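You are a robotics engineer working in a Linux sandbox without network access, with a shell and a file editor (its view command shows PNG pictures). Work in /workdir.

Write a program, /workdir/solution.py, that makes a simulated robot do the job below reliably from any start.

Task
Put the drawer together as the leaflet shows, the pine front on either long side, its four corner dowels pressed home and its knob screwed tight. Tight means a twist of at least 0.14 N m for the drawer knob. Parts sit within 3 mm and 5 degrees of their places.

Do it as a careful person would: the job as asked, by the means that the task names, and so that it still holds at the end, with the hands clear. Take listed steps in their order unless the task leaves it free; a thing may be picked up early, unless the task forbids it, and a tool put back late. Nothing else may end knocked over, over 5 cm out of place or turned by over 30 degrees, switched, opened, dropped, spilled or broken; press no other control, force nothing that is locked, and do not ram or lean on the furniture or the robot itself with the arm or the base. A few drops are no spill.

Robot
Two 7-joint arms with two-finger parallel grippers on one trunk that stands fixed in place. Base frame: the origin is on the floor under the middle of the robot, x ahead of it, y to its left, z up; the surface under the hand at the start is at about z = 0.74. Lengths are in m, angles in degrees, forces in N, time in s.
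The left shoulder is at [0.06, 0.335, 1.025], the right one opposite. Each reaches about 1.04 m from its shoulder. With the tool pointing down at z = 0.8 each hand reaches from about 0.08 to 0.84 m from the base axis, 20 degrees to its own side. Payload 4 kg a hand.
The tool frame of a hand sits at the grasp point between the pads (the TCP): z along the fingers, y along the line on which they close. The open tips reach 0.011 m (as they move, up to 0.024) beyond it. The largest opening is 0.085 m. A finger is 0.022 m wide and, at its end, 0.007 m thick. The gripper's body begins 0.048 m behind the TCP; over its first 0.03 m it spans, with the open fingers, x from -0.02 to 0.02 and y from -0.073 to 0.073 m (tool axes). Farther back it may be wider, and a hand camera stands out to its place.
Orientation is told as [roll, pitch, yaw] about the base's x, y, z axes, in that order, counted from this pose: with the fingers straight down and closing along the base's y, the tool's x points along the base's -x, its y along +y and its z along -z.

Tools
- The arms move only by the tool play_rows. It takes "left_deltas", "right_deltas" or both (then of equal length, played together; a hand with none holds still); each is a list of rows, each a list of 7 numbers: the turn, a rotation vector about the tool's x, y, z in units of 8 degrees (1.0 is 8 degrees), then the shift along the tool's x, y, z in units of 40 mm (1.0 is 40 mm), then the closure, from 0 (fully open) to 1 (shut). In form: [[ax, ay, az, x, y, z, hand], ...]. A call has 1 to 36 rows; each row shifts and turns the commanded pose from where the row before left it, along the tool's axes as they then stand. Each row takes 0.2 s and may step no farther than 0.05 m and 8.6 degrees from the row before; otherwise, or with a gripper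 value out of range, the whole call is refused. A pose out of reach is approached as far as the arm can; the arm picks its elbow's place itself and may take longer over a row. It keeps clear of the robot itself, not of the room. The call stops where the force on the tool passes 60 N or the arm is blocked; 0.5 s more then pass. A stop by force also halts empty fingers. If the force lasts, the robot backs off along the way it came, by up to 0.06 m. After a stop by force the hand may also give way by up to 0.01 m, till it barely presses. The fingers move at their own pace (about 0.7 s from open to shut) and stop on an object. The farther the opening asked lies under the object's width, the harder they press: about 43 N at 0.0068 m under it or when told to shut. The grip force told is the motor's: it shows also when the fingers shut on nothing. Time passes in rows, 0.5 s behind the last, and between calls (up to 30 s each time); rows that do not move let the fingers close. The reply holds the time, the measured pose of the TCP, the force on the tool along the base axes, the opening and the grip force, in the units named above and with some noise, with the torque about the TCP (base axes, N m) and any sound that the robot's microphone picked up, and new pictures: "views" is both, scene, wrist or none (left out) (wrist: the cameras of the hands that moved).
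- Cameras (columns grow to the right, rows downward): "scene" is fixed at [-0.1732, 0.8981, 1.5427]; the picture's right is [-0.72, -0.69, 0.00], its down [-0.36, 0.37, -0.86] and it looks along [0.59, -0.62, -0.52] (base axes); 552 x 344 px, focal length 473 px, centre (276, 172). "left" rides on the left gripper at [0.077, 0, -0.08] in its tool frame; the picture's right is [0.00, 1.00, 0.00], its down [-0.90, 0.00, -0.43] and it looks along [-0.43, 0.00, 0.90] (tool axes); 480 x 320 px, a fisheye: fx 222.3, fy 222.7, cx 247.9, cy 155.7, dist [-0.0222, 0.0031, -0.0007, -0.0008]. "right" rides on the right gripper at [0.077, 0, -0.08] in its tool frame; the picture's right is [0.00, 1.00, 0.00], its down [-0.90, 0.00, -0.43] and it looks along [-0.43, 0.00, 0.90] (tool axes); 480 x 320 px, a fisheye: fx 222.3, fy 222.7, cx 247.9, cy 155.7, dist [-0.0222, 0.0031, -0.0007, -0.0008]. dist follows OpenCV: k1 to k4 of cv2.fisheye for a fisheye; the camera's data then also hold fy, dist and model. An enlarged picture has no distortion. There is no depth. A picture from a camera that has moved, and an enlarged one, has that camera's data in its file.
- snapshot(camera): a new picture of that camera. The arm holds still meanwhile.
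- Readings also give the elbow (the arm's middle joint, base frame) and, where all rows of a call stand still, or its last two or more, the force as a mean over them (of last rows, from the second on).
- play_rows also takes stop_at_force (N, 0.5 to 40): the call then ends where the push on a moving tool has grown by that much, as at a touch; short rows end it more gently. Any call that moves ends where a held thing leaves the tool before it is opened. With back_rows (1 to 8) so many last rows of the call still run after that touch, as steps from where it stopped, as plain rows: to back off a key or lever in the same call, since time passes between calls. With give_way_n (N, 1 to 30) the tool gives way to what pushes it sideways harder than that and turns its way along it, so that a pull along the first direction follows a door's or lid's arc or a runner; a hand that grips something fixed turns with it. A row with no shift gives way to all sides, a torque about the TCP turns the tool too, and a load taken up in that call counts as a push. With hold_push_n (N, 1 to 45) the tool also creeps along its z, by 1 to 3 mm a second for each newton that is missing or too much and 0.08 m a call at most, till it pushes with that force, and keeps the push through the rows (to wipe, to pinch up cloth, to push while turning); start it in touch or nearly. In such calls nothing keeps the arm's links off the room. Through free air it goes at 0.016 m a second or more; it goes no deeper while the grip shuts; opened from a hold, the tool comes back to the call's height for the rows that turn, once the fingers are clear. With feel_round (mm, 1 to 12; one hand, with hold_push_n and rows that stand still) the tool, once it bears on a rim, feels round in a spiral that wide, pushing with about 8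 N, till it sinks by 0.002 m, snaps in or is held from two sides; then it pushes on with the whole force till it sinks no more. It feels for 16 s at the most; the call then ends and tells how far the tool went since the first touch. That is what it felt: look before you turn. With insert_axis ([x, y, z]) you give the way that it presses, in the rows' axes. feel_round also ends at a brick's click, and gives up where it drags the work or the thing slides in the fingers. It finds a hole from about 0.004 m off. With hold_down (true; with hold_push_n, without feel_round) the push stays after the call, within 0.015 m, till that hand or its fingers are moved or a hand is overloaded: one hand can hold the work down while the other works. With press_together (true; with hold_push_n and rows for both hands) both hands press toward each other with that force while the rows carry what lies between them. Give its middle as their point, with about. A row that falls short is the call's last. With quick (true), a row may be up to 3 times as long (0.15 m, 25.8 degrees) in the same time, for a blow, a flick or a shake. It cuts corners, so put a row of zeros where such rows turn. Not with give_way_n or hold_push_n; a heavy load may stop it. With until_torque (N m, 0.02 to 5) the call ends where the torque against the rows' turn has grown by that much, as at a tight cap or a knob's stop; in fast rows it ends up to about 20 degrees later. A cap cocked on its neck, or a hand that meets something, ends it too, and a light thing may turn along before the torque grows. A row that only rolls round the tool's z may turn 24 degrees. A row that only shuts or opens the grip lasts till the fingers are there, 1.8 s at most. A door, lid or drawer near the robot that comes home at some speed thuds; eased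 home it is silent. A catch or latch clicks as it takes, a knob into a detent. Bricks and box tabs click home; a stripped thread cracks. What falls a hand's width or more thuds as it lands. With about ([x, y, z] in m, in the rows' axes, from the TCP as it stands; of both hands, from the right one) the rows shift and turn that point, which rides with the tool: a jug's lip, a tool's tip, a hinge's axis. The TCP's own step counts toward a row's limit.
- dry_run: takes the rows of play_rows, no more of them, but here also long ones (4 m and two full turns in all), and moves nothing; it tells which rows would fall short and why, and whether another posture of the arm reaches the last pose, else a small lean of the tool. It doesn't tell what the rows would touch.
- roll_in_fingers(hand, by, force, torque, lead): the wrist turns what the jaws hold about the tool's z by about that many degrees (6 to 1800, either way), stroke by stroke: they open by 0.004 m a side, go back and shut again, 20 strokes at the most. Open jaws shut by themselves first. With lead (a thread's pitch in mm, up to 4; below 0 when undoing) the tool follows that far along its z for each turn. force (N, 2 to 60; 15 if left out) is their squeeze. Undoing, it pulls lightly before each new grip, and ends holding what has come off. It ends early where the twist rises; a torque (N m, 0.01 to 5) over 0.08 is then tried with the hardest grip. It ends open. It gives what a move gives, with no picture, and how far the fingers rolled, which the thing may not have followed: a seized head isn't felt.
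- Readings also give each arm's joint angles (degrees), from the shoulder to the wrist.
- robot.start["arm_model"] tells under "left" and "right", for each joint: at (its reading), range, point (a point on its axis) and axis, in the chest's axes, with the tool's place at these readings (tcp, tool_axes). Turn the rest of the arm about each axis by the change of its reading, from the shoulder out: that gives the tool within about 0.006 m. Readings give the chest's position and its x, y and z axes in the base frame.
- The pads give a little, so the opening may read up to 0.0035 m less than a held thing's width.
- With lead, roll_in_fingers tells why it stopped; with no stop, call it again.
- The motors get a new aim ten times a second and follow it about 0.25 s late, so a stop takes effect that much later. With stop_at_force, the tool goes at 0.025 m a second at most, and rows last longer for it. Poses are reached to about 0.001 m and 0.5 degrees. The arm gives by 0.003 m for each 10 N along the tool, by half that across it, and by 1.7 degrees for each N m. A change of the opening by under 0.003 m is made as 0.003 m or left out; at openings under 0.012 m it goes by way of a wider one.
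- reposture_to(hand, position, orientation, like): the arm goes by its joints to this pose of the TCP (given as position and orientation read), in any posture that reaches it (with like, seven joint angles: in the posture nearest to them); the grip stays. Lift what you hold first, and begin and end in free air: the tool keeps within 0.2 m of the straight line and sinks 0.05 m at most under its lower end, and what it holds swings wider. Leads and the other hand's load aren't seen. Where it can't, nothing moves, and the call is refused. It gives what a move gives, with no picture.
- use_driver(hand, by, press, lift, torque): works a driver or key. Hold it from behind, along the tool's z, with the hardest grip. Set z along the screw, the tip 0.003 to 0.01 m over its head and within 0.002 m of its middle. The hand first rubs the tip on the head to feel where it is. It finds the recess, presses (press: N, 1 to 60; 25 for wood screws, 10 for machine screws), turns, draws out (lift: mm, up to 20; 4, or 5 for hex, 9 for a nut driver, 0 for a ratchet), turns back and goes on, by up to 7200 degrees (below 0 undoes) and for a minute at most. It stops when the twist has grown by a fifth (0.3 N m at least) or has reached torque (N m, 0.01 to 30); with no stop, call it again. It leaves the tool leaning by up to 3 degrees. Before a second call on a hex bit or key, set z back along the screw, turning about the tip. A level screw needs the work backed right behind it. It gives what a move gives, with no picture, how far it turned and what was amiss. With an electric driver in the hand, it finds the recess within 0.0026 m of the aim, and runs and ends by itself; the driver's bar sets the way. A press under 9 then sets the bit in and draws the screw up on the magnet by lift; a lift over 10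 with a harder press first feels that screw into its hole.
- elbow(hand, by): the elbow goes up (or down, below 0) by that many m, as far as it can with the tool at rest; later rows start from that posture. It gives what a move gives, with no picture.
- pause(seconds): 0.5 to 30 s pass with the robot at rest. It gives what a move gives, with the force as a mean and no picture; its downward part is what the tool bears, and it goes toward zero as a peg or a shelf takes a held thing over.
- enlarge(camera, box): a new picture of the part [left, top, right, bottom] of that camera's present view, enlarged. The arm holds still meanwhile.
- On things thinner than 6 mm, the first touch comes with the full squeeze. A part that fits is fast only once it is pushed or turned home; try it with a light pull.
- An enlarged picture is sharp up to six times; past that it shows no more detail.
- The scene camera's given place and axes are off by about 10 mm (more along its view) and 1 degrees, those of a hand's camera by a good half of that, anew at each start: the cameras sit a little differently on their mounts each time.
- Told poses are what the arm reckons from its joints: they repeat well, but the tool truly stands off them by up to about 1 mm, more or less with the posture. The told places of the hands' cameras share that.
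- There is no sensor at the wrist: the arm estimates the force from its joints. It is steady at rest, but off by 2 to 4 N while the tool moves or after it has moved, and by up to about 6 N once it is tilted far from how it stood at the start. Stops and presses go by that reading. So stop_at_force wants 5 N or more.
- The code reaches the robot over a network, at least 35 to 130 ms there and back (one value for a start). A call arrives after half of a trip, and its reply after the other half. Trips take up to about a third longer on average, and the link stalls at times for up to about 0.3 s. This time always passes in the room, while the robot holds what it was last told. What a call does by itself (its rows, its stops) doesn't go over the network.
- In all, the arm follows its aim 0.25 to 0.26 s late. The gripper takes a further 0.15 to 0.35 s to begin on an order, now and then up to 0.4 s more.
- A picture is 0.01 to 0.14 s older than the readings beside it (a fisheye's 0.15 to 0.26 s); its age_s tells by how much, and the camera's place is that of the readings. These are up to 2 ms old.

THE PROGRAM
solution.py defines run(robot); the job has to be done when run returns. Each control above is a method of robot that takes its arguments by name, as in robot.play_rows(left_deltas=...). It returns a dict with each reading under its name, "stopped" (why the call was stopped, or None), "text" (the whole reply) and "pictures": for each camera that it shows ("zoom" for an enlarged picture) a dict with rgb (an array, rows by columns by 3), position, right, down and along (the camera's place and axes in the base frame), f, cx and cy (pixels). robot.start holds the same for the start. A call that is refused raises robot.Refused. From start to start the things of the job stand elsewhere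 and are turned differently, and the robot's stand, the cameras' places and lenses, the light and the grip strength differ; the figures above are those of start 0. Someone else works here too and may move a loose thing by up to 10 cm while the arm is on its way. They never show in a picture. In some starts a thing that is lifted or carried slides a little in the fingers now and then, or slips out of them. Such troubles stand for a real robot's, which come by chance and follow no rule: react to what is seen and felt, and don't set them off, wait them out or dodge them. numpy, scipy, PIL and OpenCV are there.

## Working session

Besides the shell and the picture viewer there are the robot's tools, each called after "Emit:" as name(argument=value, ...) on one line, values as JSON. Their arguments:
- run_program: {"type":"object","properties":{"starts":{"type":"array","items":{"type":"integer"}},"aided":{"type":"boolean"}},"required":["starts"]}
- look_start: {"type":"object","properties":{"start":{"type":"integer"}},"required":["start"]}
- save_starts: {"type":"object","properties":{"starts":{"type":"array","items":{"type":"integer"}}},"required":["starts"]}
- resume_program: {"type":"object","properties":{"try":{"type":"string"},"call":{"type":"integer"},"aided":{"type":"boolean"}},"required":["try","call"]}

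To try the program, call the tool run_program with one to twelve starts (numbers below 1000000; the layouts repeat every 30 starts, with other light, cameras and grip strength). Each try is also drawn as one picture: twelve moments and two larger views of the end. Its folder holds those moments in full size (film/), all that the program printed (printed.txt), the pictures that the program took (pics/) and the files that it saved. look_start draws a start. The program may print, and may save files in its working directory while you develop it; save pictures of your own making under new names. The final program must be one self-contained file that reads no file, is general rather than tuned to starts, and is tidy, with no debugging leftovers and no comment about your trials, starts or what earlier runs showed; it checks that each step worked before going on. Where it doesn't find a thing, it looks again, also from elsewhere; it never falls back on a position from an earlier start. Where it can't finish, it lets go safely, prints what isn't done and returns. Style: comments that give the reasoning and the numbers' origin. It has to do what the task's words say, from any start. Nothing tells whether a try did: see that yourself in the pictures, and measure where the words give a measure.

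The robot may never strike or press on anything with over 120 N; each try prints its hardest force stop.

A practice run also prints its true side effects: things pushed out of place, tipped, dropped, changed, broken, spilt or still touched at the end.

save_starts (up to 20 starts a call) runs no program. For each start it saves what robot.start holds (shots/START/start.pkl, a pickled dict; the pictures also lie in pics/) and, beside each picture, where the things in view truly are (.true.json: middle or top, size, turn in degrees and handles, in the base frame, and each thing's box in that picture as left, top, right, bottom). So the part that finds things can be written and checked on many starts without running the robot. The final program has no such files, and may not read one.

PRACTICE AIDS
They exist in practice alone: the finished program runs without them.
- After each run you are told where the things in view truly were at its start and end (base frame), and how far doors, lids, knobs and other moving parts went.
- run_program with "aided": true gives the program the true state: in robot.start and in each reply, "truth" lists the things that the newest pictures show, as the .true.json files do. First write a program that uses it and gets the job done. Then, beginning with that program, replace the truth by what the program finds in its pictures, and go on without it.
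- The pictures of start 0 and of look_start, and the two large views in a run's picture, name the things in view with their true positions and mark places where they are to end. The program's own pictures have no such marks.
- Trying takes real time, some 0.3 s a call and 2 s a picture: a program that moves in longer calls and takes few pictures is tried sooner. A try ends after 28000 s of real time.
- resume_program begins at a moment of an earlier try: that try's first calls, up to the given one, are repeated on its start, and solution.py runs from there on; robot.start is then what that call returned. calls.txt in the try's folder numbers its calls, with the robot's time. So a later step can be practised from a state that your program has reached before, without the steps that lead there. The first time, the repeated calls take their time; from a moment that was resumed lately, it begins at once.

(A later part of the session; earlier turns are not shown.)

```bash
cd /workdir && cat src/c_shapes.py
```

```text
# ---------------------------------------------------------------- shapes (given in mm, kept in m)

def box(size, x=0.0, y=0.0, z=0.0):
    return np.array([x, y, z]) + np.outer([-0.5, 0.5], size)


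def span(x, y, z):
    return np.sort(np.transpose([x, y, z]), axis=0).astype(float)


def inside(boxes, points, margin=0.0):
    points = np.asarray(points)[..., None, :]
    return ((points > boxes[:, 0] - margin) & (points < boxes[:, 1] + margin)).all(-1).any(-1)


def skin(boxes, spacing):
    """Points on the faces of the boxes."""
    points = [np.zeros((0, 3))]
    for low, high in boxes:
        ticks = [np.linspace(a, b, int(np.ceil((b - a) / spacing)) + 1) for a, b in zip(low, high)]
        grid = np.stack(np.meshgrid(*ticks), -1).reshape(-1, 3)
        points.append(grid[((grid == low) | (grid == high)).any(1)])
    return np.vstack(points)


def circle(radius, z, count):
    angles = np.linspace(0, 2 * np.pi, count + 1)
    return np.c_[radius * np.cos(angles), radius * np.sin(angles), np.full(count + 1, z)]


class Blocks:
    """Boxes less cuts. `holes` are (x, y, z, diameter) of bores' mouths, `pegs` only hide things."""

    def __init__(self, stuff, blocks, cuts=(), holes=(), pegs=(), turns=(0,)):
        self.stuff, self.twins = stuff, [turn("z", angle) for angle in turns]
        blocks, cuts, self.pegs = (np.reshape(b, (-1, 2, 3)) * MM for b in (blocks, cuts, pegs))
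        self.bounds = np.array([blocks.min((0, 1)), blocks.max((0, 1))])
        planes = [np.unique(np.round(np.r_[blocks, cuts][..., a], 6)) for a in range(3)]
        cells = np.stack(np.meshgrid(*[(p[1:] + p[:-1]) / 2 for p in planes], indexing="ij"), -1)
        solid = inside(blocks, cells) & ~inside(cuts, cells)
        self.boxes = self.merged(solid.copy(), planes) if len(cuts) else blocks
        self.lines, self.corners = self.outer_edges(solid, planes)
        self.pieces = np.vstack([self.cut_up(*line) for line in self.lines])
        for x, y, z, diameter in holes:
            rim = (circle(diameter / 2, z, 10) + [x, y, 0]) * MM
            self.pieces = np.r_[self.pieces, np.stack([rim[:-1], rim[1:]], 1)]
        self.marks = np.arange(len(self.pieces)) >= len(self.pieces) - 10 * len(holes)

    @cached_property
    def points(self):
        return skin(self.boxes, 2 * MM)

    @cached_property
    def surface(self):
        return np.r_[self.points, skin(self.pegs, 2 * MM)]

    @staticmethod
    def merged(solid, planes):
        boxes = []
        while solid.any():
            low = np.argwhere(solid)[0]
            high = low + 1
            for step in np.eye(3, dtype=int):
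                while (high + step <= solid.shape).all() and solid[tuple(map(slice, low, high + step))].all():
                    high = high + step
            solid[tuple(map(slice, low, high))] = False
            boxes.append([[p[i] for p, i in zip(planes, end)] for end in (low, high)])
        return np.array(boxes)

    @staticmethod
    def outer_edges(solid, planes):
        """Grid lines with just one solid cell round them, and the normals of their two faces."""
        lines, corners = [], []
        for a in range(3):
            order = [a, (a + 1) % 3, (a + 2) % 3]
            cells = np.pad(solid.transpose(order), 1).astype(int)
            quarters = {(i, j): cells[:, i:cells.shape[1] - 1 + i, j:cells.shape[2] - 1 + j] for i in (0, 1) for j in (0, 1)}
            for (i, j), quarter in quarters.items():
                steps = np.diff(quarter * (sum(quarters.values()) == 1), axis=0).transpose(1, 2, 0)
                for first, last in zip(np.argwhere(steps > 0), np.argwhere(steps < 0)):
                    lines.append([[planes[k][np.roll(end, 1)[order.index(k)]] for k in range(3)] for end in (first, last)])
                    corners.append([np.eye(3)[order[1]] * (1 - 2 * i), np.eye(3)[order[2]] * (1 - 2 * j)])
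        return np.array(lines), np.array(corners)

    @staticmethod
    def cut_up(a, b):
        """Pieces of up to 8 mm: long enough to average the chipboard's speckle out."""
        ends = np.linspace(a, b, int(np.ceil(norm(b - a) / (8 * MM))) + 1)
        return np.stack([ends[:-1], ends[1:]], 1)

    def outline(self, eye):
        return self.pieces, self.marks


class Turned:
    """A body of revolution about z, from (z, radius) pairs."""

    def __init__(self, stuff, profile, reversible=False):
        self.stuff = stuff
        self.twins = [turn("z", angle) @ turn("x", flip) for angle in range(0, 360, 15) for flip in (0, 180)[:1 + reversible]]
        z, radius = np.transpose(profile) * MM
        levels = np.unique(np.r_[z, np.arange(z[0], z[-1], MM)].round(6))
        self.points = self.surface = np.vstack([circle(np.interp(level, z, radius), level, 36) for level in levels])
        self.bounds = np.array([self.points.min(0), self.points.max(0)])
        self.pegs, self.boxes = self.bounds[None], np.zeros((0, 2, 3))
        self.profile = z, radius

    def outline(self, eye):
        """The silhouette from `eye`: rims and grazing lines, less those whose line of sight passes through the body."""
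        z, radius = self.profile
        rims = [circle(r, level, 8 + int(r / MM)) for level, r in zip(z, radius)]
        pieces = [np.stack([rim[:-1], rim[1:]], 1) for rim in rims]
        ends = [np.c_[rim[:-1, :2] + rim[1:, :2]] for rim in rims]
        for rim, middle, r in zip(pieces, ends, radius):     # tangents instead of chords
            rim[..., :2] *= (2 * r / norm(middle, axis=1))[:, None, None]
        for k in range(len(z) - 1):
            slope = (radius[k + 1] - radius[k]) / (z[k + 1] - z[k])
            cosine = (radius[k] + slope * (eye[2] - z[k])) / (norm(eye[:2]) + 1e-9)
            if abs(cosine) < 1 and z[k + 1] - z[k] > 2 * MM:
                for angle in np.arctan2(eye[1], eye[0]) + np.array([-1, 1]) * np.arccos(cosine):
                    pieces.append(Blocks.cut_up(*[np.array([radius[j] * np.cos(angle), radius[j] * np.sin(angle), z[j]]) for j in (k, k + 1)]))
        pieces = np.vstack(pieces)
        middles = pieces.mean(1)
        rays = middles[:, None] + unit(middles - eye)[:, None] * np.arange(-45, 45, 0.3)[:, None] * MM
        free = (norm(rays[..., :2], axis=2) > np.interp(rays[..., 2], z, radius, 0, 0) - 0.1 * MM).all(1)
        return pieces[free], np.zeros(free.sum(), bool)


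# The kit, as measured in enlarged pictures. Panels: x along them, y through them (grooves at +y), z up.
def grooves(places):
    return [box([6.7, 4, 48], x, 4) for x in places]


def long_wall(stuff, pegs=()):
    return Blocks(stuff, box([230, 12, 48]), grooves([-76, -26, 26, 76]) + [box([12.3, 12, 24], s * 108.85, 0, -12) for s in (-1, 1)],
                  [(s * 109, 0, 24, 6.3) for s in (-1, 1)], pegs)


SIDE = Blocks("wood", box([140, 12, 48]), grooves([-30, 30]) + [box([12.3, 12, 24], s * 63.85, 0, 12) for s in (-1, 1)],
              [(s * 64, 0, 0, 6.4) for s in (-1, 1)])
BACK = long_wall("wood")
FRONT = long_wall("pine", box([5, 11, 5], y=-11.5))
LONG = Blocks("wood", box([213, 6, 44]), [box([6.7, 6, 22.5], x, 0, 10.75) for x in (-76, -26, 26, 76)], turns=(0, 180))
SHORT = Blocks("wood", box([123, 6, 44]), [box([37.9, 6, 16], z=14)] + [box([6.7, 6, 22.5], x, 0, -10.75) for x in (-30, 30)],
               turns=(0, 180))
TROUGH = Blocks("walnut", box([203, 37, 18]), box([190, 27, 14], z=2), turns=(0, 180))
DOWEL = Turned("walnut", [(-21.5, 1.8), (-20, 3), (20, 3), (21.5, 1.8)], reversible=True)
KNOB = Turned("yellow", [(-12, 8.3), (-6.8, 6.9), (-3, 6.9), (1.2, 12.7), (5.5, 13), (9.1, 12.6), (12, 7.1)])

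# The drawer's frame has its origin on top of the bottom's middle, x away from the robot.
SIGNS = [(1, 1), (-1, 1), (-1, -1), (1, -1)]
BOTTOM = Blocks("wood", box([140, 230, 9], z=-4.5),
                pegs=[box([6, 6, 10], sx * x, sy * y, 5) for x, y in ((64, 51), (47, 109)) for sx, sy in SIGNS])

# The board's frame is the drawer's when the bottom lies in the middle of its stops.
BOARD = Blocks("board", span([-105, 215], [-364, 364], [-24, -9]))
RACKS = Blocks("rack", [box([12, 30, 6], sx * 77, sy * 81, -6) for sx, sy in SIGNS] + [box([36, 14, 6], 0, s * 122.5, -6) for s in (-1, 1)]
               + [span([x - 9, x + 9], y, [-9, 9]) for x, y in ((-5, (-258, -144)), (115, (-258, -144)), (100, (249, 333)),
                                                                 (170, (249, 333)), (-75, (185, 331)), (15, (185, 331)))]
               + [span([x - 6, x + 6], [-338, -282], [-9, 3]) for x in (-5, 115)] + [span([86, 164], [160, 226], [-9, 9])],
               [span([-20, 130], [y - t, y + t], [-6, 9]) for y, t in ((-240, 6.7), (-198, 3.7), (-160, 3.7))]
               + [span([85, 185], [y - 6.7, y + 6.7], [-6, 9]) for y in (267, 315)]
               + [span([-90, 30], [y - 3.7, y + 3.7], [-6, 9]) for y in (201, 239, 277, 315)])


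def place(x, y, z, yaw=0):
    return shift(x * MM, y * MM, z * MM) @ turn("z", yaw)


class Thing:
    def __init__(self, name, shape, pose):
        self.name, self.shape, self.pose = name, shape, pose

    def at(self, pose):
        return Thing(self.name, self.shape, pose)

    @property
    def middle(self):
        return self.pose[:3, 3]
```

```bash
cd /workdir && cat src/d_vision.py
```

```text
# ---------------------------------------------------------------- pictures and edge fitting

class View:
    """A picture of a hand's camera, the camera's true pose, and the hands that it may show."""

    def __init__(self, picture, hand, hands):
        self.picture, self.tool, self.name = picture, hand.pose, hand.name
        self.image = picture["rgb"].astype(np.float32)
        self.hands = [Thing(h.name, hull_at(h.width), h.pose) for h in hands]
        # The place is reckoned from the tool's reading, since that is what the moves go by.
        u, _, v = np.linalg.svd(np.c_[picture["right"], picture["down"], picture["along"]])
        self.camera = self.tool @ CAMERA
        self.camera[:3, :3] = u @ v
        self.camera = self.tool @ hand.mount @ inv(self.tool) @ self.camera

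    def through(self, camera):
        view = copy(self)
        view.camera = camera
        return view

    @property
    def eye(self):
        return self.camera[:3, 3]

    def project(self, points):
        local, lens = (np.asarray(points) - self.eye) @ self.camera[:3, :3], self.picture
        if lens.get("model") == "fisheye":
            radius = norm(local[..., :2], axis=-1, keepdims=True) + 1e-12
            angle = np.arctan2(radius, local[..., 2:])
            flat = local[..., :2] / radius * angle * np.polyval([*lens["dist"][::-1], 1], angle ** 2)
        else:
            flat = local[..., :2] / np.maximum(local[..., 2:], 1e-3)
        return flat * [lens["f"], lens.get("fy", lens["f"])] + [lens["cx"], lens["cy"]]

    def shows(self, pixels, margin=3):
        within = ((pixels > margin) & (pixels < np.array(self.image.shape[1::-1]) - margin)).all(-1)
        if self.picture.get("model") == "fisheye":       # the lens's circle ends about a radian from its axis
            within &= norm(pixels - [self.picture["cx"], self.picture["cy"]], axis=-1) < 0.95 * self.picture["f"]
        return within

    def sample(self, pixels):
        grid = (pixels.reshape(len(pixels), -1, 2) - 0.5).astype(np.float32)
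        return cv2.remap(self.image, grid, None, cv2.INTER_LINEAR, borderMode=cv2.BORDER_REPLICATE).reshape(*pixels.shape[:-1], 3)


def cast(things, eye, rays):
    """What unit rays meet first: distance, index of the thing (-1: none), face normal (0: a peg)."""
    depth, who, facing = np.full(len(rays), np.inf), np.full(len(rays), -1), np.zeros((len(rays), 3))
    for index, thing in enumerate(things):
        boxes = np.r_[thing.shape.boxes, thing.shape.pegs] - carry(inv(thing.pose), eye)
        slopes = 1 / (rays @ thing.pose[:3, :3] + 1e-12)
        a, b = boxes.min((0, 1)) * slopes, boxes.max((0, 1)) * slopes
        live = np.flatnonzero(np.maximum(np.minimum(a, b).max(1), 0) < np.minimum(np.maximum(a, b).min(1), depth))
        if not len(live):
            continue
        a, b = boxes[:, 0] * slopes[live, None], boxes[:, 1] * slopes[live, None]
        entry = np.minimum(a, b)
        near = entry.max(2)
        near[(near > np.maximum(a, b).min(2)) | (near < 0)] = np.inf
        first = near.argmin(1)
        rows = np.flatnonzero(near.min(1) < depth[live])
        hit, first = live[rows], first[rows]
        depth[hit], who[hit] = near[rows, first], index
        facing[hit] = thing.pose[:3, :3].T[entry[rows, first].argmax(1)] * (first < len(thing.shape.boxes))[:, None]
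    return depth, who, facing


class Edges:
    """The edges of `things` that a view should show, and the steps of colour found across each."""

    def __init__(self, view, things, others):
        self.view = view
        outlines = [thing.shape.outline(carry(inv(thing.pose), view.eye)) for thing in things]
        ends = np.vstack([carry(thing.pose, pieces) for thing, (pieces, _) in zip(things, outlines)])
        marks = np.concatenate([marks for _, marks in outlines])
        owner = np.repeat(np.arange(len(things)), [len(pieces) for pieces, _ in outlines])
        pixels = view.project(ends)
        keep = view.shows(pixels).all(1) & (norm(pixels[:, 1] - pixels[:, 0], axis=1) > 1.5)
        ends, marks, owner, pixels = ends[keep], marks[keep], owner[keep], pixels[keep]
        points, along = ends.mean(1), pixels[:, 1] - pixels[:, 0]
        middle, across = view.project(points), unit(along[:, ::-1] * [-1, 1])
        # pixels across the edge for each metre that the point moves
        gain = np.stack([((view.project(points + step) - middle) * across).sum(1) for step in np.eye(3) * 1e-5], 1) * 1e5

        # What lies a pixel to either side tells whether the edge is in sight and how strong it should be.
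        round_ones = np.array([isinstance(thing.shape, Turned) for thing in things])
        scene = [thing for thing, is_round in zip(things, round_ones) if not is_round] + list(others) + view.hands
        aside = gain / (gain ** 2).sum(1, keepdims=True)
        depth, who, facing = cast(scene, view.eye, unit(np.r_[points - aside, points + aside] - view.eye))
        depth, who, facing = depth.reshape(2, -1), who.reshape(2, -1), facing.reshape(2, -1, 3)
        stuff = np.array([thing.shape.stuff for thing in scene] + ["table"])[who]
        distance = norm(points - view.eye, axis=1)
        behind = depth - distance
        slack = 0.3 * MM + 3 * norm(aside, axis=1)
        own = who == (np.cumsum(~round_ones) - 1)[owner]
        flush = (stuff[0] == stuff[1]) & ((facing[0] * facing[1]).sum(1) ** 2 > 0.97)
        weight = np.where(stuff[0] != stuff[1], 1.0, np.where(flush, np.where(abs(np.subtract(*np.minimum(behind, 1))) > 4 * slack, 0.25, 0.001), 0.6))
        weight = np.where(marks, 1.0, weight) * (own & (abs(behind) < 4 * slack)).any(0) * ((behind > -slack) | own & (behind > -4 * slack)).all(0) * (behind > -slack).any(0)
        weight = np.where(round_ones[owner], 1.0 * (behind > -slack).all(0), weight)
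        weight *= ~((who >= 0) & ~facing.any(2)).any(0) | round_ones[owner] & (behind > 0).all(0)
        weight *= np.minimum(norm(ends[:, 1] - ends[:, 0], axis=1) / (6 * MM), 1) ** 0.5 * np.minimum(norm(along, axis=1) / 6, 1)
        keep = weight > 0
        self.points, self.gain, self.weight, self.owner = points[keep], gain[keep], weight[keep], owner[keep]
        self.middle, self.along, self.across = middle[keep], along[keep], across[keep]
        self.stuff, self.own = stuff[:, keep], own[:, keep]

    def lever(self, frame):
        """Pixels across each edge for a shift (m) along and a turn (degrees) about the axes of `frame`."""
        moment = np.radians(np.cross(self.points - frame[:3, 3], self.gain))
        return np.c_[self.gain @ frame[:3, :3], moment @ frame[:3, :3]]

    def measure(self, reach, count=4):
        """Offsets (pixels) and strengths (0 to 1) of the clearest steps within `reach` of each edge."""
        if not len(reach):
            return np.zeros((2, 0, count))
        offsets = np.arange(-np.ceil(reach.max()) - 3, np.ceil(reach.max()) + 4)
        lengthwise = np.linspace(-0.4, 0.4, 9)[:, None, None] * self.along[:, None, None]
        profile = self.view.sample(self.middle[:, None, None] + lengthwise + offsets[:, None] * self.across[:, None, None]).mean(1)
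        slope = norm(gaussian_filter1d(profile, 1.0, axis=1, order=1, mode="nearest"), axis=2)
        contrast = slope / (norm(gaussian_filter1d(profile, 2.0, axis=1, mode="nearest"), axis=2) + 40)
        before, at, after = slope[:, :-2], slope[:, 1:-1], slope[:, 2:]
        where = offsets[1:-1] + 0.5 * (before - after) / np.minimum(before - 2 * at + after, -1e-6)
        strength = contrast[:, 1:-1] ** 2 / (contrast[:, 1:-1] ** 2 + 0.03 ** 2)
        strength *= (at >= before) & (at > after) & (abs(where) < reach[:, None])
        best = np.argsort(-strength, axis=1)[:, :count]
        return np.stack([np.take_along_axis(np.clip(where, -99, 99), best, 1), np.take_along_axis(strength, best, 1)])

    def shown(self):
        """For each edge, from 0 to 1: how clearly the picture has a step there, within a pixel or 0.25 mm."""
        tolerance = np.maximum(1.0, 0.25 * MM * norm(self.gain, axis=1))
        return agreement(0 * tolerance, *self.measure(3 * tolerance), tolerance)[0]


def moved(frame, motion):
    return frame @ shift(*motion[:3]) @ spin(motion[3:]) @ inv(frame)


def agreement(shifts, offsets, strengths, tolerance):
    """For edges moved by `shifts` pixels: how well the best step of each agrees, and where it lies."""
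    fits = strengths * np.exp(-0.5 * ((offsets - shifts[..., None]) / tolerance[..., None]) ** 2)
    best = fits.argmax(-1)
    return np.take_along_axis(fits, best[..., None], -1)[..., 0], offsets[np.arange(len(offsets)), best]


def solve(lever, weight, offsets, strengths, prior, starts):
    """The motion (in standard deviations, expected at `prior`) that lays the edges on the steps.
    Parallel edges lie close, so it starts from many guesses, each with a tolerance that shrinks."""
    guesses = np.random.default_rng(0).normal(size=(starts, lever.shape[1]))
    guesses[0] = 0
    wide = np.maximum(0.3 * norm(lever, axis=1), 1.0) if starts > 1 else np.ones(len(lever))
    squares = (lever[:, :, None] * lever[:, None]).reshape(len(lever), -1)
    for share in (1, 1, 0.7, 0.7, 0.4, 0.4, 0.2, 0, 0, 0):
        tolerance = wide ** share * 0.8
        fits, targets = agreement(guesses @ lever.T, offsets, strengths, tolerance)
        trust = weight * fits / tolerance ** 2
        normal = (trust @ squares).reshape(len(guesses), *[lever.shape[1]] * 2) + np.eye(lever.shape[1])
        scores = fits @ weight - 0.5 * ((guesses - prior) ** 2).sum(1)
        guesses = np.linalg.solve(normal, ((trust * targets) @ lever + prior)[..., None])[..., 0]
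    return guesses[scores.argmax()]


def fit(things, others, views, frame, doubt, starts=40):
    """The rigid motion that lays `things` on the views. `doubt`: the standard deviations of its
    shift (mm) along and its turn (degrees) about the axes of `frame`."""
    doubt = np.asarray(doubt, float) * [MM, MM, MM, 1, 1, 1]
    total = np.zeros(6)
    for breadth, tries in ((1.0, starts), (0.3, starts // 4 + 1), (0.0, 1)):
        edges = [Edges(view, [thing.at(moved(frame, total * doubt) @ thing.pose) for thing in things], others) for view in views]
        levers = [e.lever(moved(frame, total * doubt) @ frame) * doubt for e in edges]
        if sum(map(len, levers)) < 6:
            break
        steps = np.concatenate([e.measure(np.clip(2.5 * breadth * norm(lever, axis=1), 3, 50)) for e, lever in zip(edges, levers)], 1)
        total += solve(np.vstack(levers), np.concatenate([e.weight for e in edges]), *steps, -total, tries)
    return moved(frame, total * doubt)


def evidence(things, others, views):
    """The weight of the edges that should show, and the share of it that does."""
    edges = [Edges(view, things, others) for view in views]
    expected = sum(e.weight.sum() for e in edges)
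    return expected, sum(e.shown() @ e.weight for e in edges) / (expected + 1e-9)
```

```bash
cd /workdir && cat src/e_plan.py
```

```text
# ---------------------------------------------------------------- room for the hands

def tips(width):
    """How far the fingertips stand beyond the TCP: they swing on 57 mm links, 24 mm out when shut."""
    return 0.024 - 0.057 + np.sqrt(0.057 ** 2 - (width / 2 - 0.006) ** 2)


class Hull:
    """Boxes round a hand in its tool frame, as measured in the other hand's pictures."""
    stuff, boxes = "hand", np.zeros((0, 2, 3))

    def __init__(self, width):
        self.width, half, tip = width, width / 2 / MM, tips(width) / MM
        levels, inner, outer = [tip - 38, tip - 46, tip - 56, -48, -64, -85], [half, half * 0.8, half * 0.4, 0, 0], half + np.array([24, 33, 45, 58, 70])
        self.fingers = MM * np.array([span([-11, 11], [s * half, s * (half + thick)], z) for s in (-1, 1)
                                      for thick, z in ((7, [tip - 5, tip]), (12, [tip - 22, tip - 5]), (15, [tip - 38, tip - 22]))])
        self.links = MM * np.array([span([-20, 20], [s * inner[k], s * min(outer[k], 73)], levels[k:k + 2]) for s in (-1, 1) for k in range(5)])
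        self.body = MM * np.array([span([-38, 38], [-38, 38], [-135, -85]), span([-52, -30], [-17, 17], [-122, -82]),
                                   span([30, 100], [-14, 14], [-118, -82]), span([38, 87], [-45, 45], [-178, -132]),
                                   span([-46, 46], [-46, 46], [-355, -135])])
        self.pegs = np.r_[self.fingers, self.links, self.body]
        grow = np.array([[-1], [1]]) * MM
        self.finger_points = skin(self.fingers, 4 * MM)
        self.arm_points = np.r_[skin(self.links + 2 * grow, 7 * MM), skin(self.body + 8 * grow, 18 * MM)]
        self.points = np.r_[self.finger_points, self.arm_points]
        self.corners = skin(np.r_[self.fingers[::3], self.links[::5], self.body[2::2]], 1.0)


hull = lru_cache(None)(lambda millimetres: Hull(millimetres * MM))


def hull_at(width):
    return hull(int(round(np.clip(width, 0, OPENING) / MM)))


def carry_all(poses, points):
    return points @ poses[:, :3, :3].transpose(0, 2, 1) + poses[:, None, :3, 3]


class Ground:
    """The height of everything on the table, in 1 mm cells. What is clear of it stays clear going straight up."""
    CORNER, CELLS = np.array([0.15, -0.75]), (1000, 1500)

    def __init__(self, things, board):
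        self.table, self.yaw = carry(board, BOARD.bounds)[0, 2], heading(board[:3, 0])
        heights = np.full(self.CELLS, self.table, np.float32)
        points = np.vstack([np.zeros((0, 3))] + [carry(thing.pose, thing.shape.surface) for thing in things])
        points = points[np.argsort(points[:, 2])]
        heights[self.cells(points)] = points[:, 2]
        # The leaflet leans back on its stand behind the board.
        behind = self.CORNER[0] + np.arange(self.CELLS[0]) * MM - carry(board, [0.245, 0, 0])[0]
        heights = np.maximum(heights, (self.table + np.clip(3 * behind, 0, 0.35))[:, None]).astype(np.float32)
        self.maps = [cv2.dilate(heights, cv2.getStructuringElement(cv2.MORPH_ELLIPSE if size > 3 else cv2.MORPH_RECT, (size, size))) for size in (3, 7, 25)]
        self.maps.append(cv2.erode(self.maps[0], np.ones((7, 7))))

    def height(self, points, berth=0):
        """The ground under `points`, widened by 1, 3 or 12 mm (berth 0, 1, 2) or narrowed by 2 mm (berth 3)."""
        return self.maps[berth][self.cells(points)]

    def cells(self, points):
        return tuple(np.clip(((points[..., a] - self.CORNER[a]) / MM).astype(int), 0, self.CELLS[a] - 1) for a in range(2))

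    def gap(self, poses, points, berth=0):
        """For each pose, the least height of `points` over the ground."""
        points = carry_all(np.reshape(poses, (-1, 4, 4)), points)
        return (points[..., 2] - self.height(points, berth)).min(1)

    def bears(self, poses, points, within):
        """Whether a thing could rest at each pose: it neither floats nor lies far inside the ground."""
        points = carry_all(poses, points)
        return (((points[..., 2] - self.height(points, 1)).min(1) < within)
                & ((points[..., 2] < self.height(points, 3) - within).mean(1) < 0.1))


def strain(hand, poses):
    """How awkward each pose is for the arm; 10 and more is out of its range. It takes the elbow to be up."""
    def beyond(value, easy, limit):
        return 10 * np.maximum((value - easy) / (limit - easy), 0) ** 3

    def angle(a, b):
        return np.degrees(np.arccos(np.clip((unit(a) * unit(b)).sum(-1), -1, 1)))

    along, (elbow, wrist) = poses[..., :3, 2], hand.limbs(poses)
    length = norm(wrist - hand.shoulder, axis=-1)
    hinge = np.cross(wrist - elbow, along)
    fifth, sixth, seventh = angle(hinge, np.cross([0, 0, 1], wrist - hand.shoulder)), angle(wrist - elbow, along), angle(hinge, -poses[..., :3, 1])
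    # The wrist may also bend backward, with the joints before and behind it turned by half a turn; it returns from that badly.
    twist = np.minimum(beyond(fifth, 50, 165) + beyond(seventh, 80, 155), 1 + beyond(180 - fifth, 30, 165) + beyond(180 - seventh, 60, 155))
    return (beyond(length, 0.6, 0.722) + beyond(length, 0.38, 0.265) + beyond(sixth, 70, 115) + twist + beyond(angle(along, np.array([0, 0, -1])), 10, 125)
            + beyond(-hand.side * wrist[..., 1], -0.05, 0.35) + beyond(norm(wrist[..., :2], axis=-1), 0.32, 0.17))


# ---------------------------------------------------------------- grips

Grip = namedtuple("Grip", "pose width centre firm")     # tool in the part's frame; centre and RMS radius of the contact
RIM, RIM_IN_HAND = np.array([[0, 0, 5.5], [0, 0, 15]]) * MM      # the knob is held by the rim of its head, 8 mm from the fingertips


def knob_grips():
    """The firm grips, on the rim, serve for turning it. The others, with the fingertips only, get it up from wherever it lies."""
    found = []
    holds = [(RIM, 26 * MM, np.eye(4), range(0, 181, 10)), (np.array([0, 0, -10.5 * MM]), 16 * MM, np.eye(4), range(90, 181, 10)),
             (np.zeros(3), 24 * MM, turn("x", 90), [0])]        # across its head, across its foot, from end to end
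    for (centre, width, frame, angles), flip in itertools.product(holds, (0, 180)):
        places = [(np.array([x * MM, 0, tips(width) - 4 * MM]), 3 * MM) for x in (-7, -3.5, 0, 3.5, 7)] + [(RIM_IN_HAND, 8 * MM)] * (centre is RIM)
        for angle, (in_hand, firm) in itertools.product(angles, places):
            pose = shift(*centre) @ frame @ turn("y", angle) @ turn("z", flip) @ shift(*-in_hand)
            if not clash(pose, width + MM, np.eye(4), KNOB.points, 0.0):
                found.append((pose, width, centre, firm))
    return Grip(*map(np.array, zip(*found)))


@lru_cache(None)
def grips(shape):
    """All the ways to pinch a shape, as one Grip of arrays."""
    if shape is KNOB:
        return knob_grips()
    found, pegs = [], shape.surface[len(shape.points):]
    # Besides square across its faces, a leaning panel can be pinched by its two long edges, and a dowel by its ends.
    for roll, angle in [*itertools.product([0] if shape is DOWEL else (0, 60, 75, 90, 105, 120), range(0, 360, 15)), *[(90, 90)] * (shape is DOWEL)]:
        frame = turn("x", roll) @ turn("y", angle)
        points = shape.points @ frame[:3, :3]
        low, high = points[:, 1].min(), points[:, 1].max()
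        faces = [points[abs(points[:, 1] - side) < 0.3 * MM] for side in (low, high)]
        proud = pegs @ frame[:3, :3]
        proud = proud[abs(proud[:, 1] - (low + high) / 2) > (high - low) / 2]
        tip, step = tips(high - low), 2 * MM if shape is DOWEL else 8 * MM
        for across in np.arange(-15, 16) * step:
            under = [face[abs(face[:, 0] - across) < 10.5 * MM] for face in faces]
            if not all(map(len, under)):
                continue
            # The part must stay before the links, and before the body and the camera.
            deepest = min(points[(points[:, 0] > across - a) & (points[:, 0] < across + b), 2].min() + room
                          for a, b, room in ((0.022, 0.022, 0.04), (0.105, 0.105, 0.095)))
            deepest = min([deepest, *proud[abs(proud[:, 0] - across) < 0.016, 2] - 2 * MM])
            for depth in max(face[:, 2].min() for face in under) + np.array([3, 4.5, 9, 14, 19, 25]) * MM:
                pads = [face[(face[:, 2] < depth) & (face[:, 2] > depth - 0.037)] for face in under]
                if depth > deepest or not all(map(len, pads)):
                    break
                a, b = (pad.mean(0) for pad in pads)
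                if norm((a - b)[::2]) < 0.62 * (high - low):       # within the pads' friction
                    firm = min(np.sqrt(pad[:, ::2].var(0).sum()) for pad in pads) * min(1, (depth - max(a[2], b[2])) / (4 * MM)) ** 0.5
                    found += [(frame @ shift(across, (low + high) / 2, depth - tip) @ turn("z", flip), high - low,
                               carry(frame, (a + b) / 2), firm * (1 if roll % 90 == 0 else 0.6)) for flip in (0, 180)]
    grip = Grip(*map(np.array, zip(*found)))
    keep = (grip.firm > 1.2 * MM) & (abs(((grip.centre - grip.pose[:, :3, 3]) * grip.pose[:, :3, 0]).sum(1)) < (1 if shape is not DOWEL else 9 * MM))
    return Grip(*(column[keep] for column in grip))


def fit_for_work(shape):
    return grips(shape).firm > (5 * MM if shape is KNOB else 0)


def way_in(poses):
    """The direction from which the jaws come over a thing: as near to straight above as passes between them."""
    closing = poses[..., :3, 1]
    return unit(np.array([0, 0, 1]) - closing * closing[..., 2:])


def room_cost(poses, width, ground):
    """The cost of the crowding at each tool pose (inf: it collides), and how far each jaw may open beyond `width`."""
    cost, spare = np.full(len(poses), np.inf), np.zeros(len(poses))
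    shut = hull_at(width)
    live = np.flatnonzero(ground.gap(poses, shut.finger_points) > 0.3 * MM)
    live = live[ground.gap(poses[live], shut.arm_points) > 0]
    for extra, berth, price in ((7 * MM, 1, 0), (4.5 * MM, 1, 0.3), (4 * MM, 0, 1.0), (2 * MM, 0, 2.5)):
        opened = hull_at(width + 2 * extra)
        backed = poses[live].copy()
        backed[:, :3, 3] += 0.02 * way_in(backed)
        clear = (ground.gap(poses[live], opened.finger_points, berth) > 0.3 * MM) & (ground.gap(backed, opened.finger_points) > 0)
        clear[clear] = ground.gap(poses[live[clear]], opened.arm_points) > 0
        cost[live[clear]], spare[live[clear]] = price, extra
        live = live[~clear]
    return cost, spare


Station = namedtuple("Station", "poses ground tilt")     # equivalent poses of a part; the tool's best tilt there, or None
Choice = namedtuple("Choice", "cost hand width grip tools spares")      # the tool's pose and the jaws' spare room at each station


def lying(part, ground, tilt=None):
    """The station at which a part is now. The grips of a round one are listed for one azimuth only."""
    twins = [turn("z", angle) for angle in range(0, 360, 15)] if isinstance(part.shape, Turned) else [np.eye(4)]
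    return Station([part.pose @ twin for twin in twins], ground, tilt)


def rank(hand, shape, stations, count=1, balance=1.0, allowed=None):
    """The cheapest grips that serve at all the stations. Cheap bounds come first, so that few need the full test."""
    grip = grips(shape)
    sideways = ((grip.centre - grip.pose[:, :3, 3]) * grip.pose[:, :3, 0]).sum(1)
    own = (4 * MM / grip.firm) ** 2 + balance * (grip.centre[:, 0] / 0.02) ** 2 + (sideways / (6 * MM)) ** 2
    if allowed is not None:
        own = np.where(allowed, own, np.inf)
    tools, bounds = [], []
    for station in stations:
        poses = np.array(station.poses)[:, None] @ grip.pose
        cost = strain(hand, poses) + (poses[..., 2, 1] / 0.5) ** 2 + hand.shunned(poses)
        if station.tilt is not None:
            cost += ((np.degrees(np.arctan2(poses[..., 2, 0], -poses[..., 2, 2])) - station.tilt) / 22) ** 2
        cost[(cost > 10) | (poses[..., 2, 2] > -0.2) | np.isinf(own)] = np.inf
        for width in np.unique(grip.width):
            live = np.isfinite(cost) & (grip.width == width)
            cost[live] += np.where(station.ground.gap(poses[live], hull_at(width).corners) > 0, 0, np.inf)
        tools.append(poses)
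        bounds.append(cost)
    least = own + sum(bound.min(0) for bound in bounds)
    found = []
    for index in np.argsort(least)[:np.isfinite(least).sum()][:2500]:
        if len(found) >= count and found[count - 1].cost <= least[index]:
            break
        total, chosen, spares = own[index], [], []
        for station, poses, bound in zip(stations, tools, bounds):
            live = np.flatnonzero(bound[:, index] < bound[:, index].min() + 4)
            cost, spare = room_cost(poses[live, index], grip.width[index], station.ground)
            cost += bound[live, index]
            total += cost.min()
            chosen.append(poses[live[cost.argmin()], index])
            spares.append(spare[cost.argmin()])
            if np.isinf(total):
                break
        else:
            found.append(Choice(total, hand, grip.width[index], grip.pose[index], chosen, spares))
            found.sort(key=lambda choice: choice.cost)
    return found[:count]


def clash(pose, width, other_pose, points, margin):
    """Whether `points`, carried by `other_pose`, come within `margin` of a hand."""
    points = carry(inv(pose) @ other_pose, points)
    return inside(hull_at(width).pegs, points[norm(points[:, :2], axis=1) < 0.105 + margin], margin).any()


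def arms_meet(hand, pose, other, other_pose):
    """Whether two arms, each some 0.1 m thick, come too near each other."""
    a, b = (np.linspace([h.shoulder, *h.limbs(p)], [*h.limbs(p), carry(p, [0, 0, -0.17])], 8).reshape(-1, 3) for h, p in ((hand, pose), (other, other_pose)))
    return norm(a[:, None] - b, axis=2).min() < 0.15


def vantages(hand, target, eyes, ground):
    """Tool poses that put the camera at one of `eyes` and `target` in the part of the picture
    above the fingers (12 degrees over its middle), with their costs."""
    turns = np.array([aiming([0, 0, 0], bearing, tilt) for bearing in range(0, 360, 20) for tilt in (0, 15, 30, 45, 60)])
    poses = np.repeat(turns[None], len(eyes), 0)
    poses[..., :3, 3] = np.array(eyes)[:, None] - turns[:, :3, :3] @ CAMERA[:3, 3]
    poses = poses.reshape(-1, 4, 4)
    x, y, z = np.einsum("ni,nij->jn", target - (poses @ CAMERA)[:, :3, 3], (poses @ CAMERA)[:, :3, :3])
    cost = strain(hand, poses) + (np.degrees(np.arctan2(x, z)) / 22) ** 2 + ((np.degrees(np.arctan2(y, z)) + 12) / 8) ** 2 + hand.shunned(poses)
    poses, cost = poses[cost < 10], cost[cost < 10]
    clear = (ground.gap(poses, hull_at(OPENING).points[::3], 2) > 0.03) & (poses[:, 2, 3] > ground.table + 0.12)
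    return poses[clear], cost[clear]


def meeting(giver, taker, shape, spot, ground):
    """The part's pose over `spot` at which two hands with these grips are most at ease, and its cost."""
    poses = np.tile(shift(*spot), (6000, 1, 1))
    poses[:, :3, :3] = Rotation.random(len(poses), 0).as_matrix()
    cost = 0
    for choice in (giver, taker):
        tools = poses @ choice.grip
        cost = cost + strain(choice.hand, tools) + choice.hand.shunned(tools) + 2 * (1 + choice.hand.side * tools[:, 1, 2]) ** 2
    pose = poses[cost.argmin()]
    points = np.vstack([shape.points] + [carry(choice.grip, hull_at(choice.width + 0.02).points) for choice in (giver, taker)])
    return up(0.03 - ground.gap(pose, points, 2)[0]) @ pose, cost.min()


def handovers(giver, taker, shape, here, there, spot):
    """Pairs of grips by which one hand picks a part up near an end and the other takes it from there."""
    along = grips(shape).centre[:, 2 if isinstance(shape, Turned) else 0]
    picks = [choice for side in (-1, 1) for least in (0.5, 0.75)
             for choice in rank(giver, shape, [here], 8, 0.05, side * along > least * abs(along).max())]
    seats = rank(taker, shape, [there], 16, allowed=fit_for_work(shape)) if picks else []
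    if shape is KNOB:       # it is so short that the two pairs of jaws must cross
        seats = [choice._replace(grip=turn("z", angle) @ choice.grip) for choice in seats for angle in (90, 270)]
    found = []
    for first, second in sorted(itertools.product(picks, seats), key=lambda pair: pair[0].cost + pair[1].cost):
        wide, points = first.width + 0.016, hull_at(second.width + 0.02).points
        if not (any(clash(first.grip @ up(-a), wide, second.grip @ up(-b), points, 3 * MM) for a, b in ((0, 0), (0, 0.03), (0.03, 0)))
                or clash(first.grip, first.width, second.grip, hull_at(second.width).points, 1.5 * MM)):
            pose, cost = meeting(first, second, shape, spot, here.ground)
            found.append((first.cost + second.cost + cost, first, second, pose))
            if len(found) == 12:
                break
    return found


# ---------------------------------------------------------------- shoving what cannot be gripped

Shove = namedtuple("Shove", "cost hand width tool stroke on_top")


def strokes_into_open(part, rest, hands):
    """Level moves of a part toward room and reach, with their costs. `rest` is the ground without it."""
    points = carry(part.pose, part.shape.points[::5])
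    crowd = cv2.GaussianBlur(np.clip(rest.maps[0] - points[:, 2].max(), 0, 0.05), None, 20)      # 20 mm: half the breadth of a hand's links

    def hardship(stroke):
        tool = aiming(part.middle + stroke + [0, 0, 0.02], 0)
        return 600 * crowd[rest.cells(points + stroke)].mean() + min(strain(hand, tool) for hand in hands) + 20 * norm(stroke)

    for azimuth in range(0, 360, 15):
        strokes = np.arange(16)[:, None] * 4 * MM * turn("z", azimuth)[:3, 0]
        gaps = rest.gap([shift(*stroke) for stroke in strokes], points, 3)
        strokes = strokes[np.cumprod(gaps > min(gaps[0], 0) - 2 * MM) > 0][4:]
        if len(strokes):
            stroke = min(strokes, key=hardship)
            yield hardship(stroke) - hardship(0 * stroke), stroke


def shoves(hand, width, part, strokes, ground, rest):
    """Ways to do `strokes` with a fingertip, tried at random: from behind the part or, by friction, from on top of it."""
    random, count, shell = np.random.default_rng(len(hand.failures)), 150000, hull_at(width)
    ends = shell.finger_points[shell.finger_points[:, 2] > tips(width) - MM]
    turns = np.array([aiming([0, 0, 0], ground.yaw + bearing, tilt) @ turn("x", roll)
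                      for bearing in range(0, 360, 15) for tilt in (-30, -12, 0, 0, 0, 12, 30) for roll in (-25, -12, 0, 12, 25)])
    poses = random.choice(turns[strain(hand, shift(*part.middle) @ turns) < 10], count)
    spots = random.choice(carry(part.pose, part.shape.points), count) + random.normal(size=(count, 3)) * 9 * MM
    poses[:, :3, 3] = spots - poses[:, :3, 1] * random.choice([-1, 1], (count, 1)) * (width / 2 + 3.5 * MM) - poses[:, :3, 2] * tips(width)
    lift = MM - ground.gap(poses, ends)
    poses[:, 2, 3] += lift
    live = np.flatnonzero(spots[:, 2] + lift < corners_of(part)[:, 2].max() + 3 * MM)
    live = live[ground.gap(poses[live], shell.corners) > 0]
    poses, spots = poses[live], spots[live]
    on_top = rest.gap(poses, ends) > 5.5 * MM
    # A fingertip should have a millimetre of play beside the part, or else bear well on it.
    doubtful = np.where(on_top, ground.gap(poses, ends[abs(ends[:, 0]) < 8 * MM], 3) > 3 * MM, ground.gap(poses, ends, 1) < -MM)
    cost = strain(hand, poses) + hand.shunned(poses) + 20 * (1 + poses[:, 2, 2]) + 4 * width + np.where(on_top, 2 + 10 * doubtful, 1.5 * doubtful)
    live = np.argsort(cost)[:(cost < 10).sum()]
    live = np.concatenate([some[ground.gap(poses[some], shell.points[::3]) > 0] for some in np.array_split(live[:60000], 30)])
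    for gain, stroke in strokes:
        way = unit(stroke)
        ahead = shift(*8 * MM * way) @ poses[live]
        rolls = part.shape is DOWEL and abs(way @ part.pose[:3, 2]) < 0.9
        useful = live[np.where(on_top[live], not rolls, ground.gap(ahead, ends, 3) < -1.5 * MM) & (rest.gap(ahead, ends) > 0)]
        # Pushed off its middle, the part turns rather than moves.
        total = gain + cost[useful] + 2 * (np.cross(spots[useful] - part.middle, way)[:, 2] / part.shape.bounds[1].max()) ** 2
        for price, k in sorted(zip(total, useful))[:30]:
            whole = stroke + way * 4 * MM * ~on_top[k]
            if rest.gap([shift(*step) @ poses[k] for step in np.linspace(0, whole, 16)], shell.points).min() > 4 * MM * on_top[k]:
                yield Shove(price, hand, width, poses[k], whole, on_top[k])
                break
```

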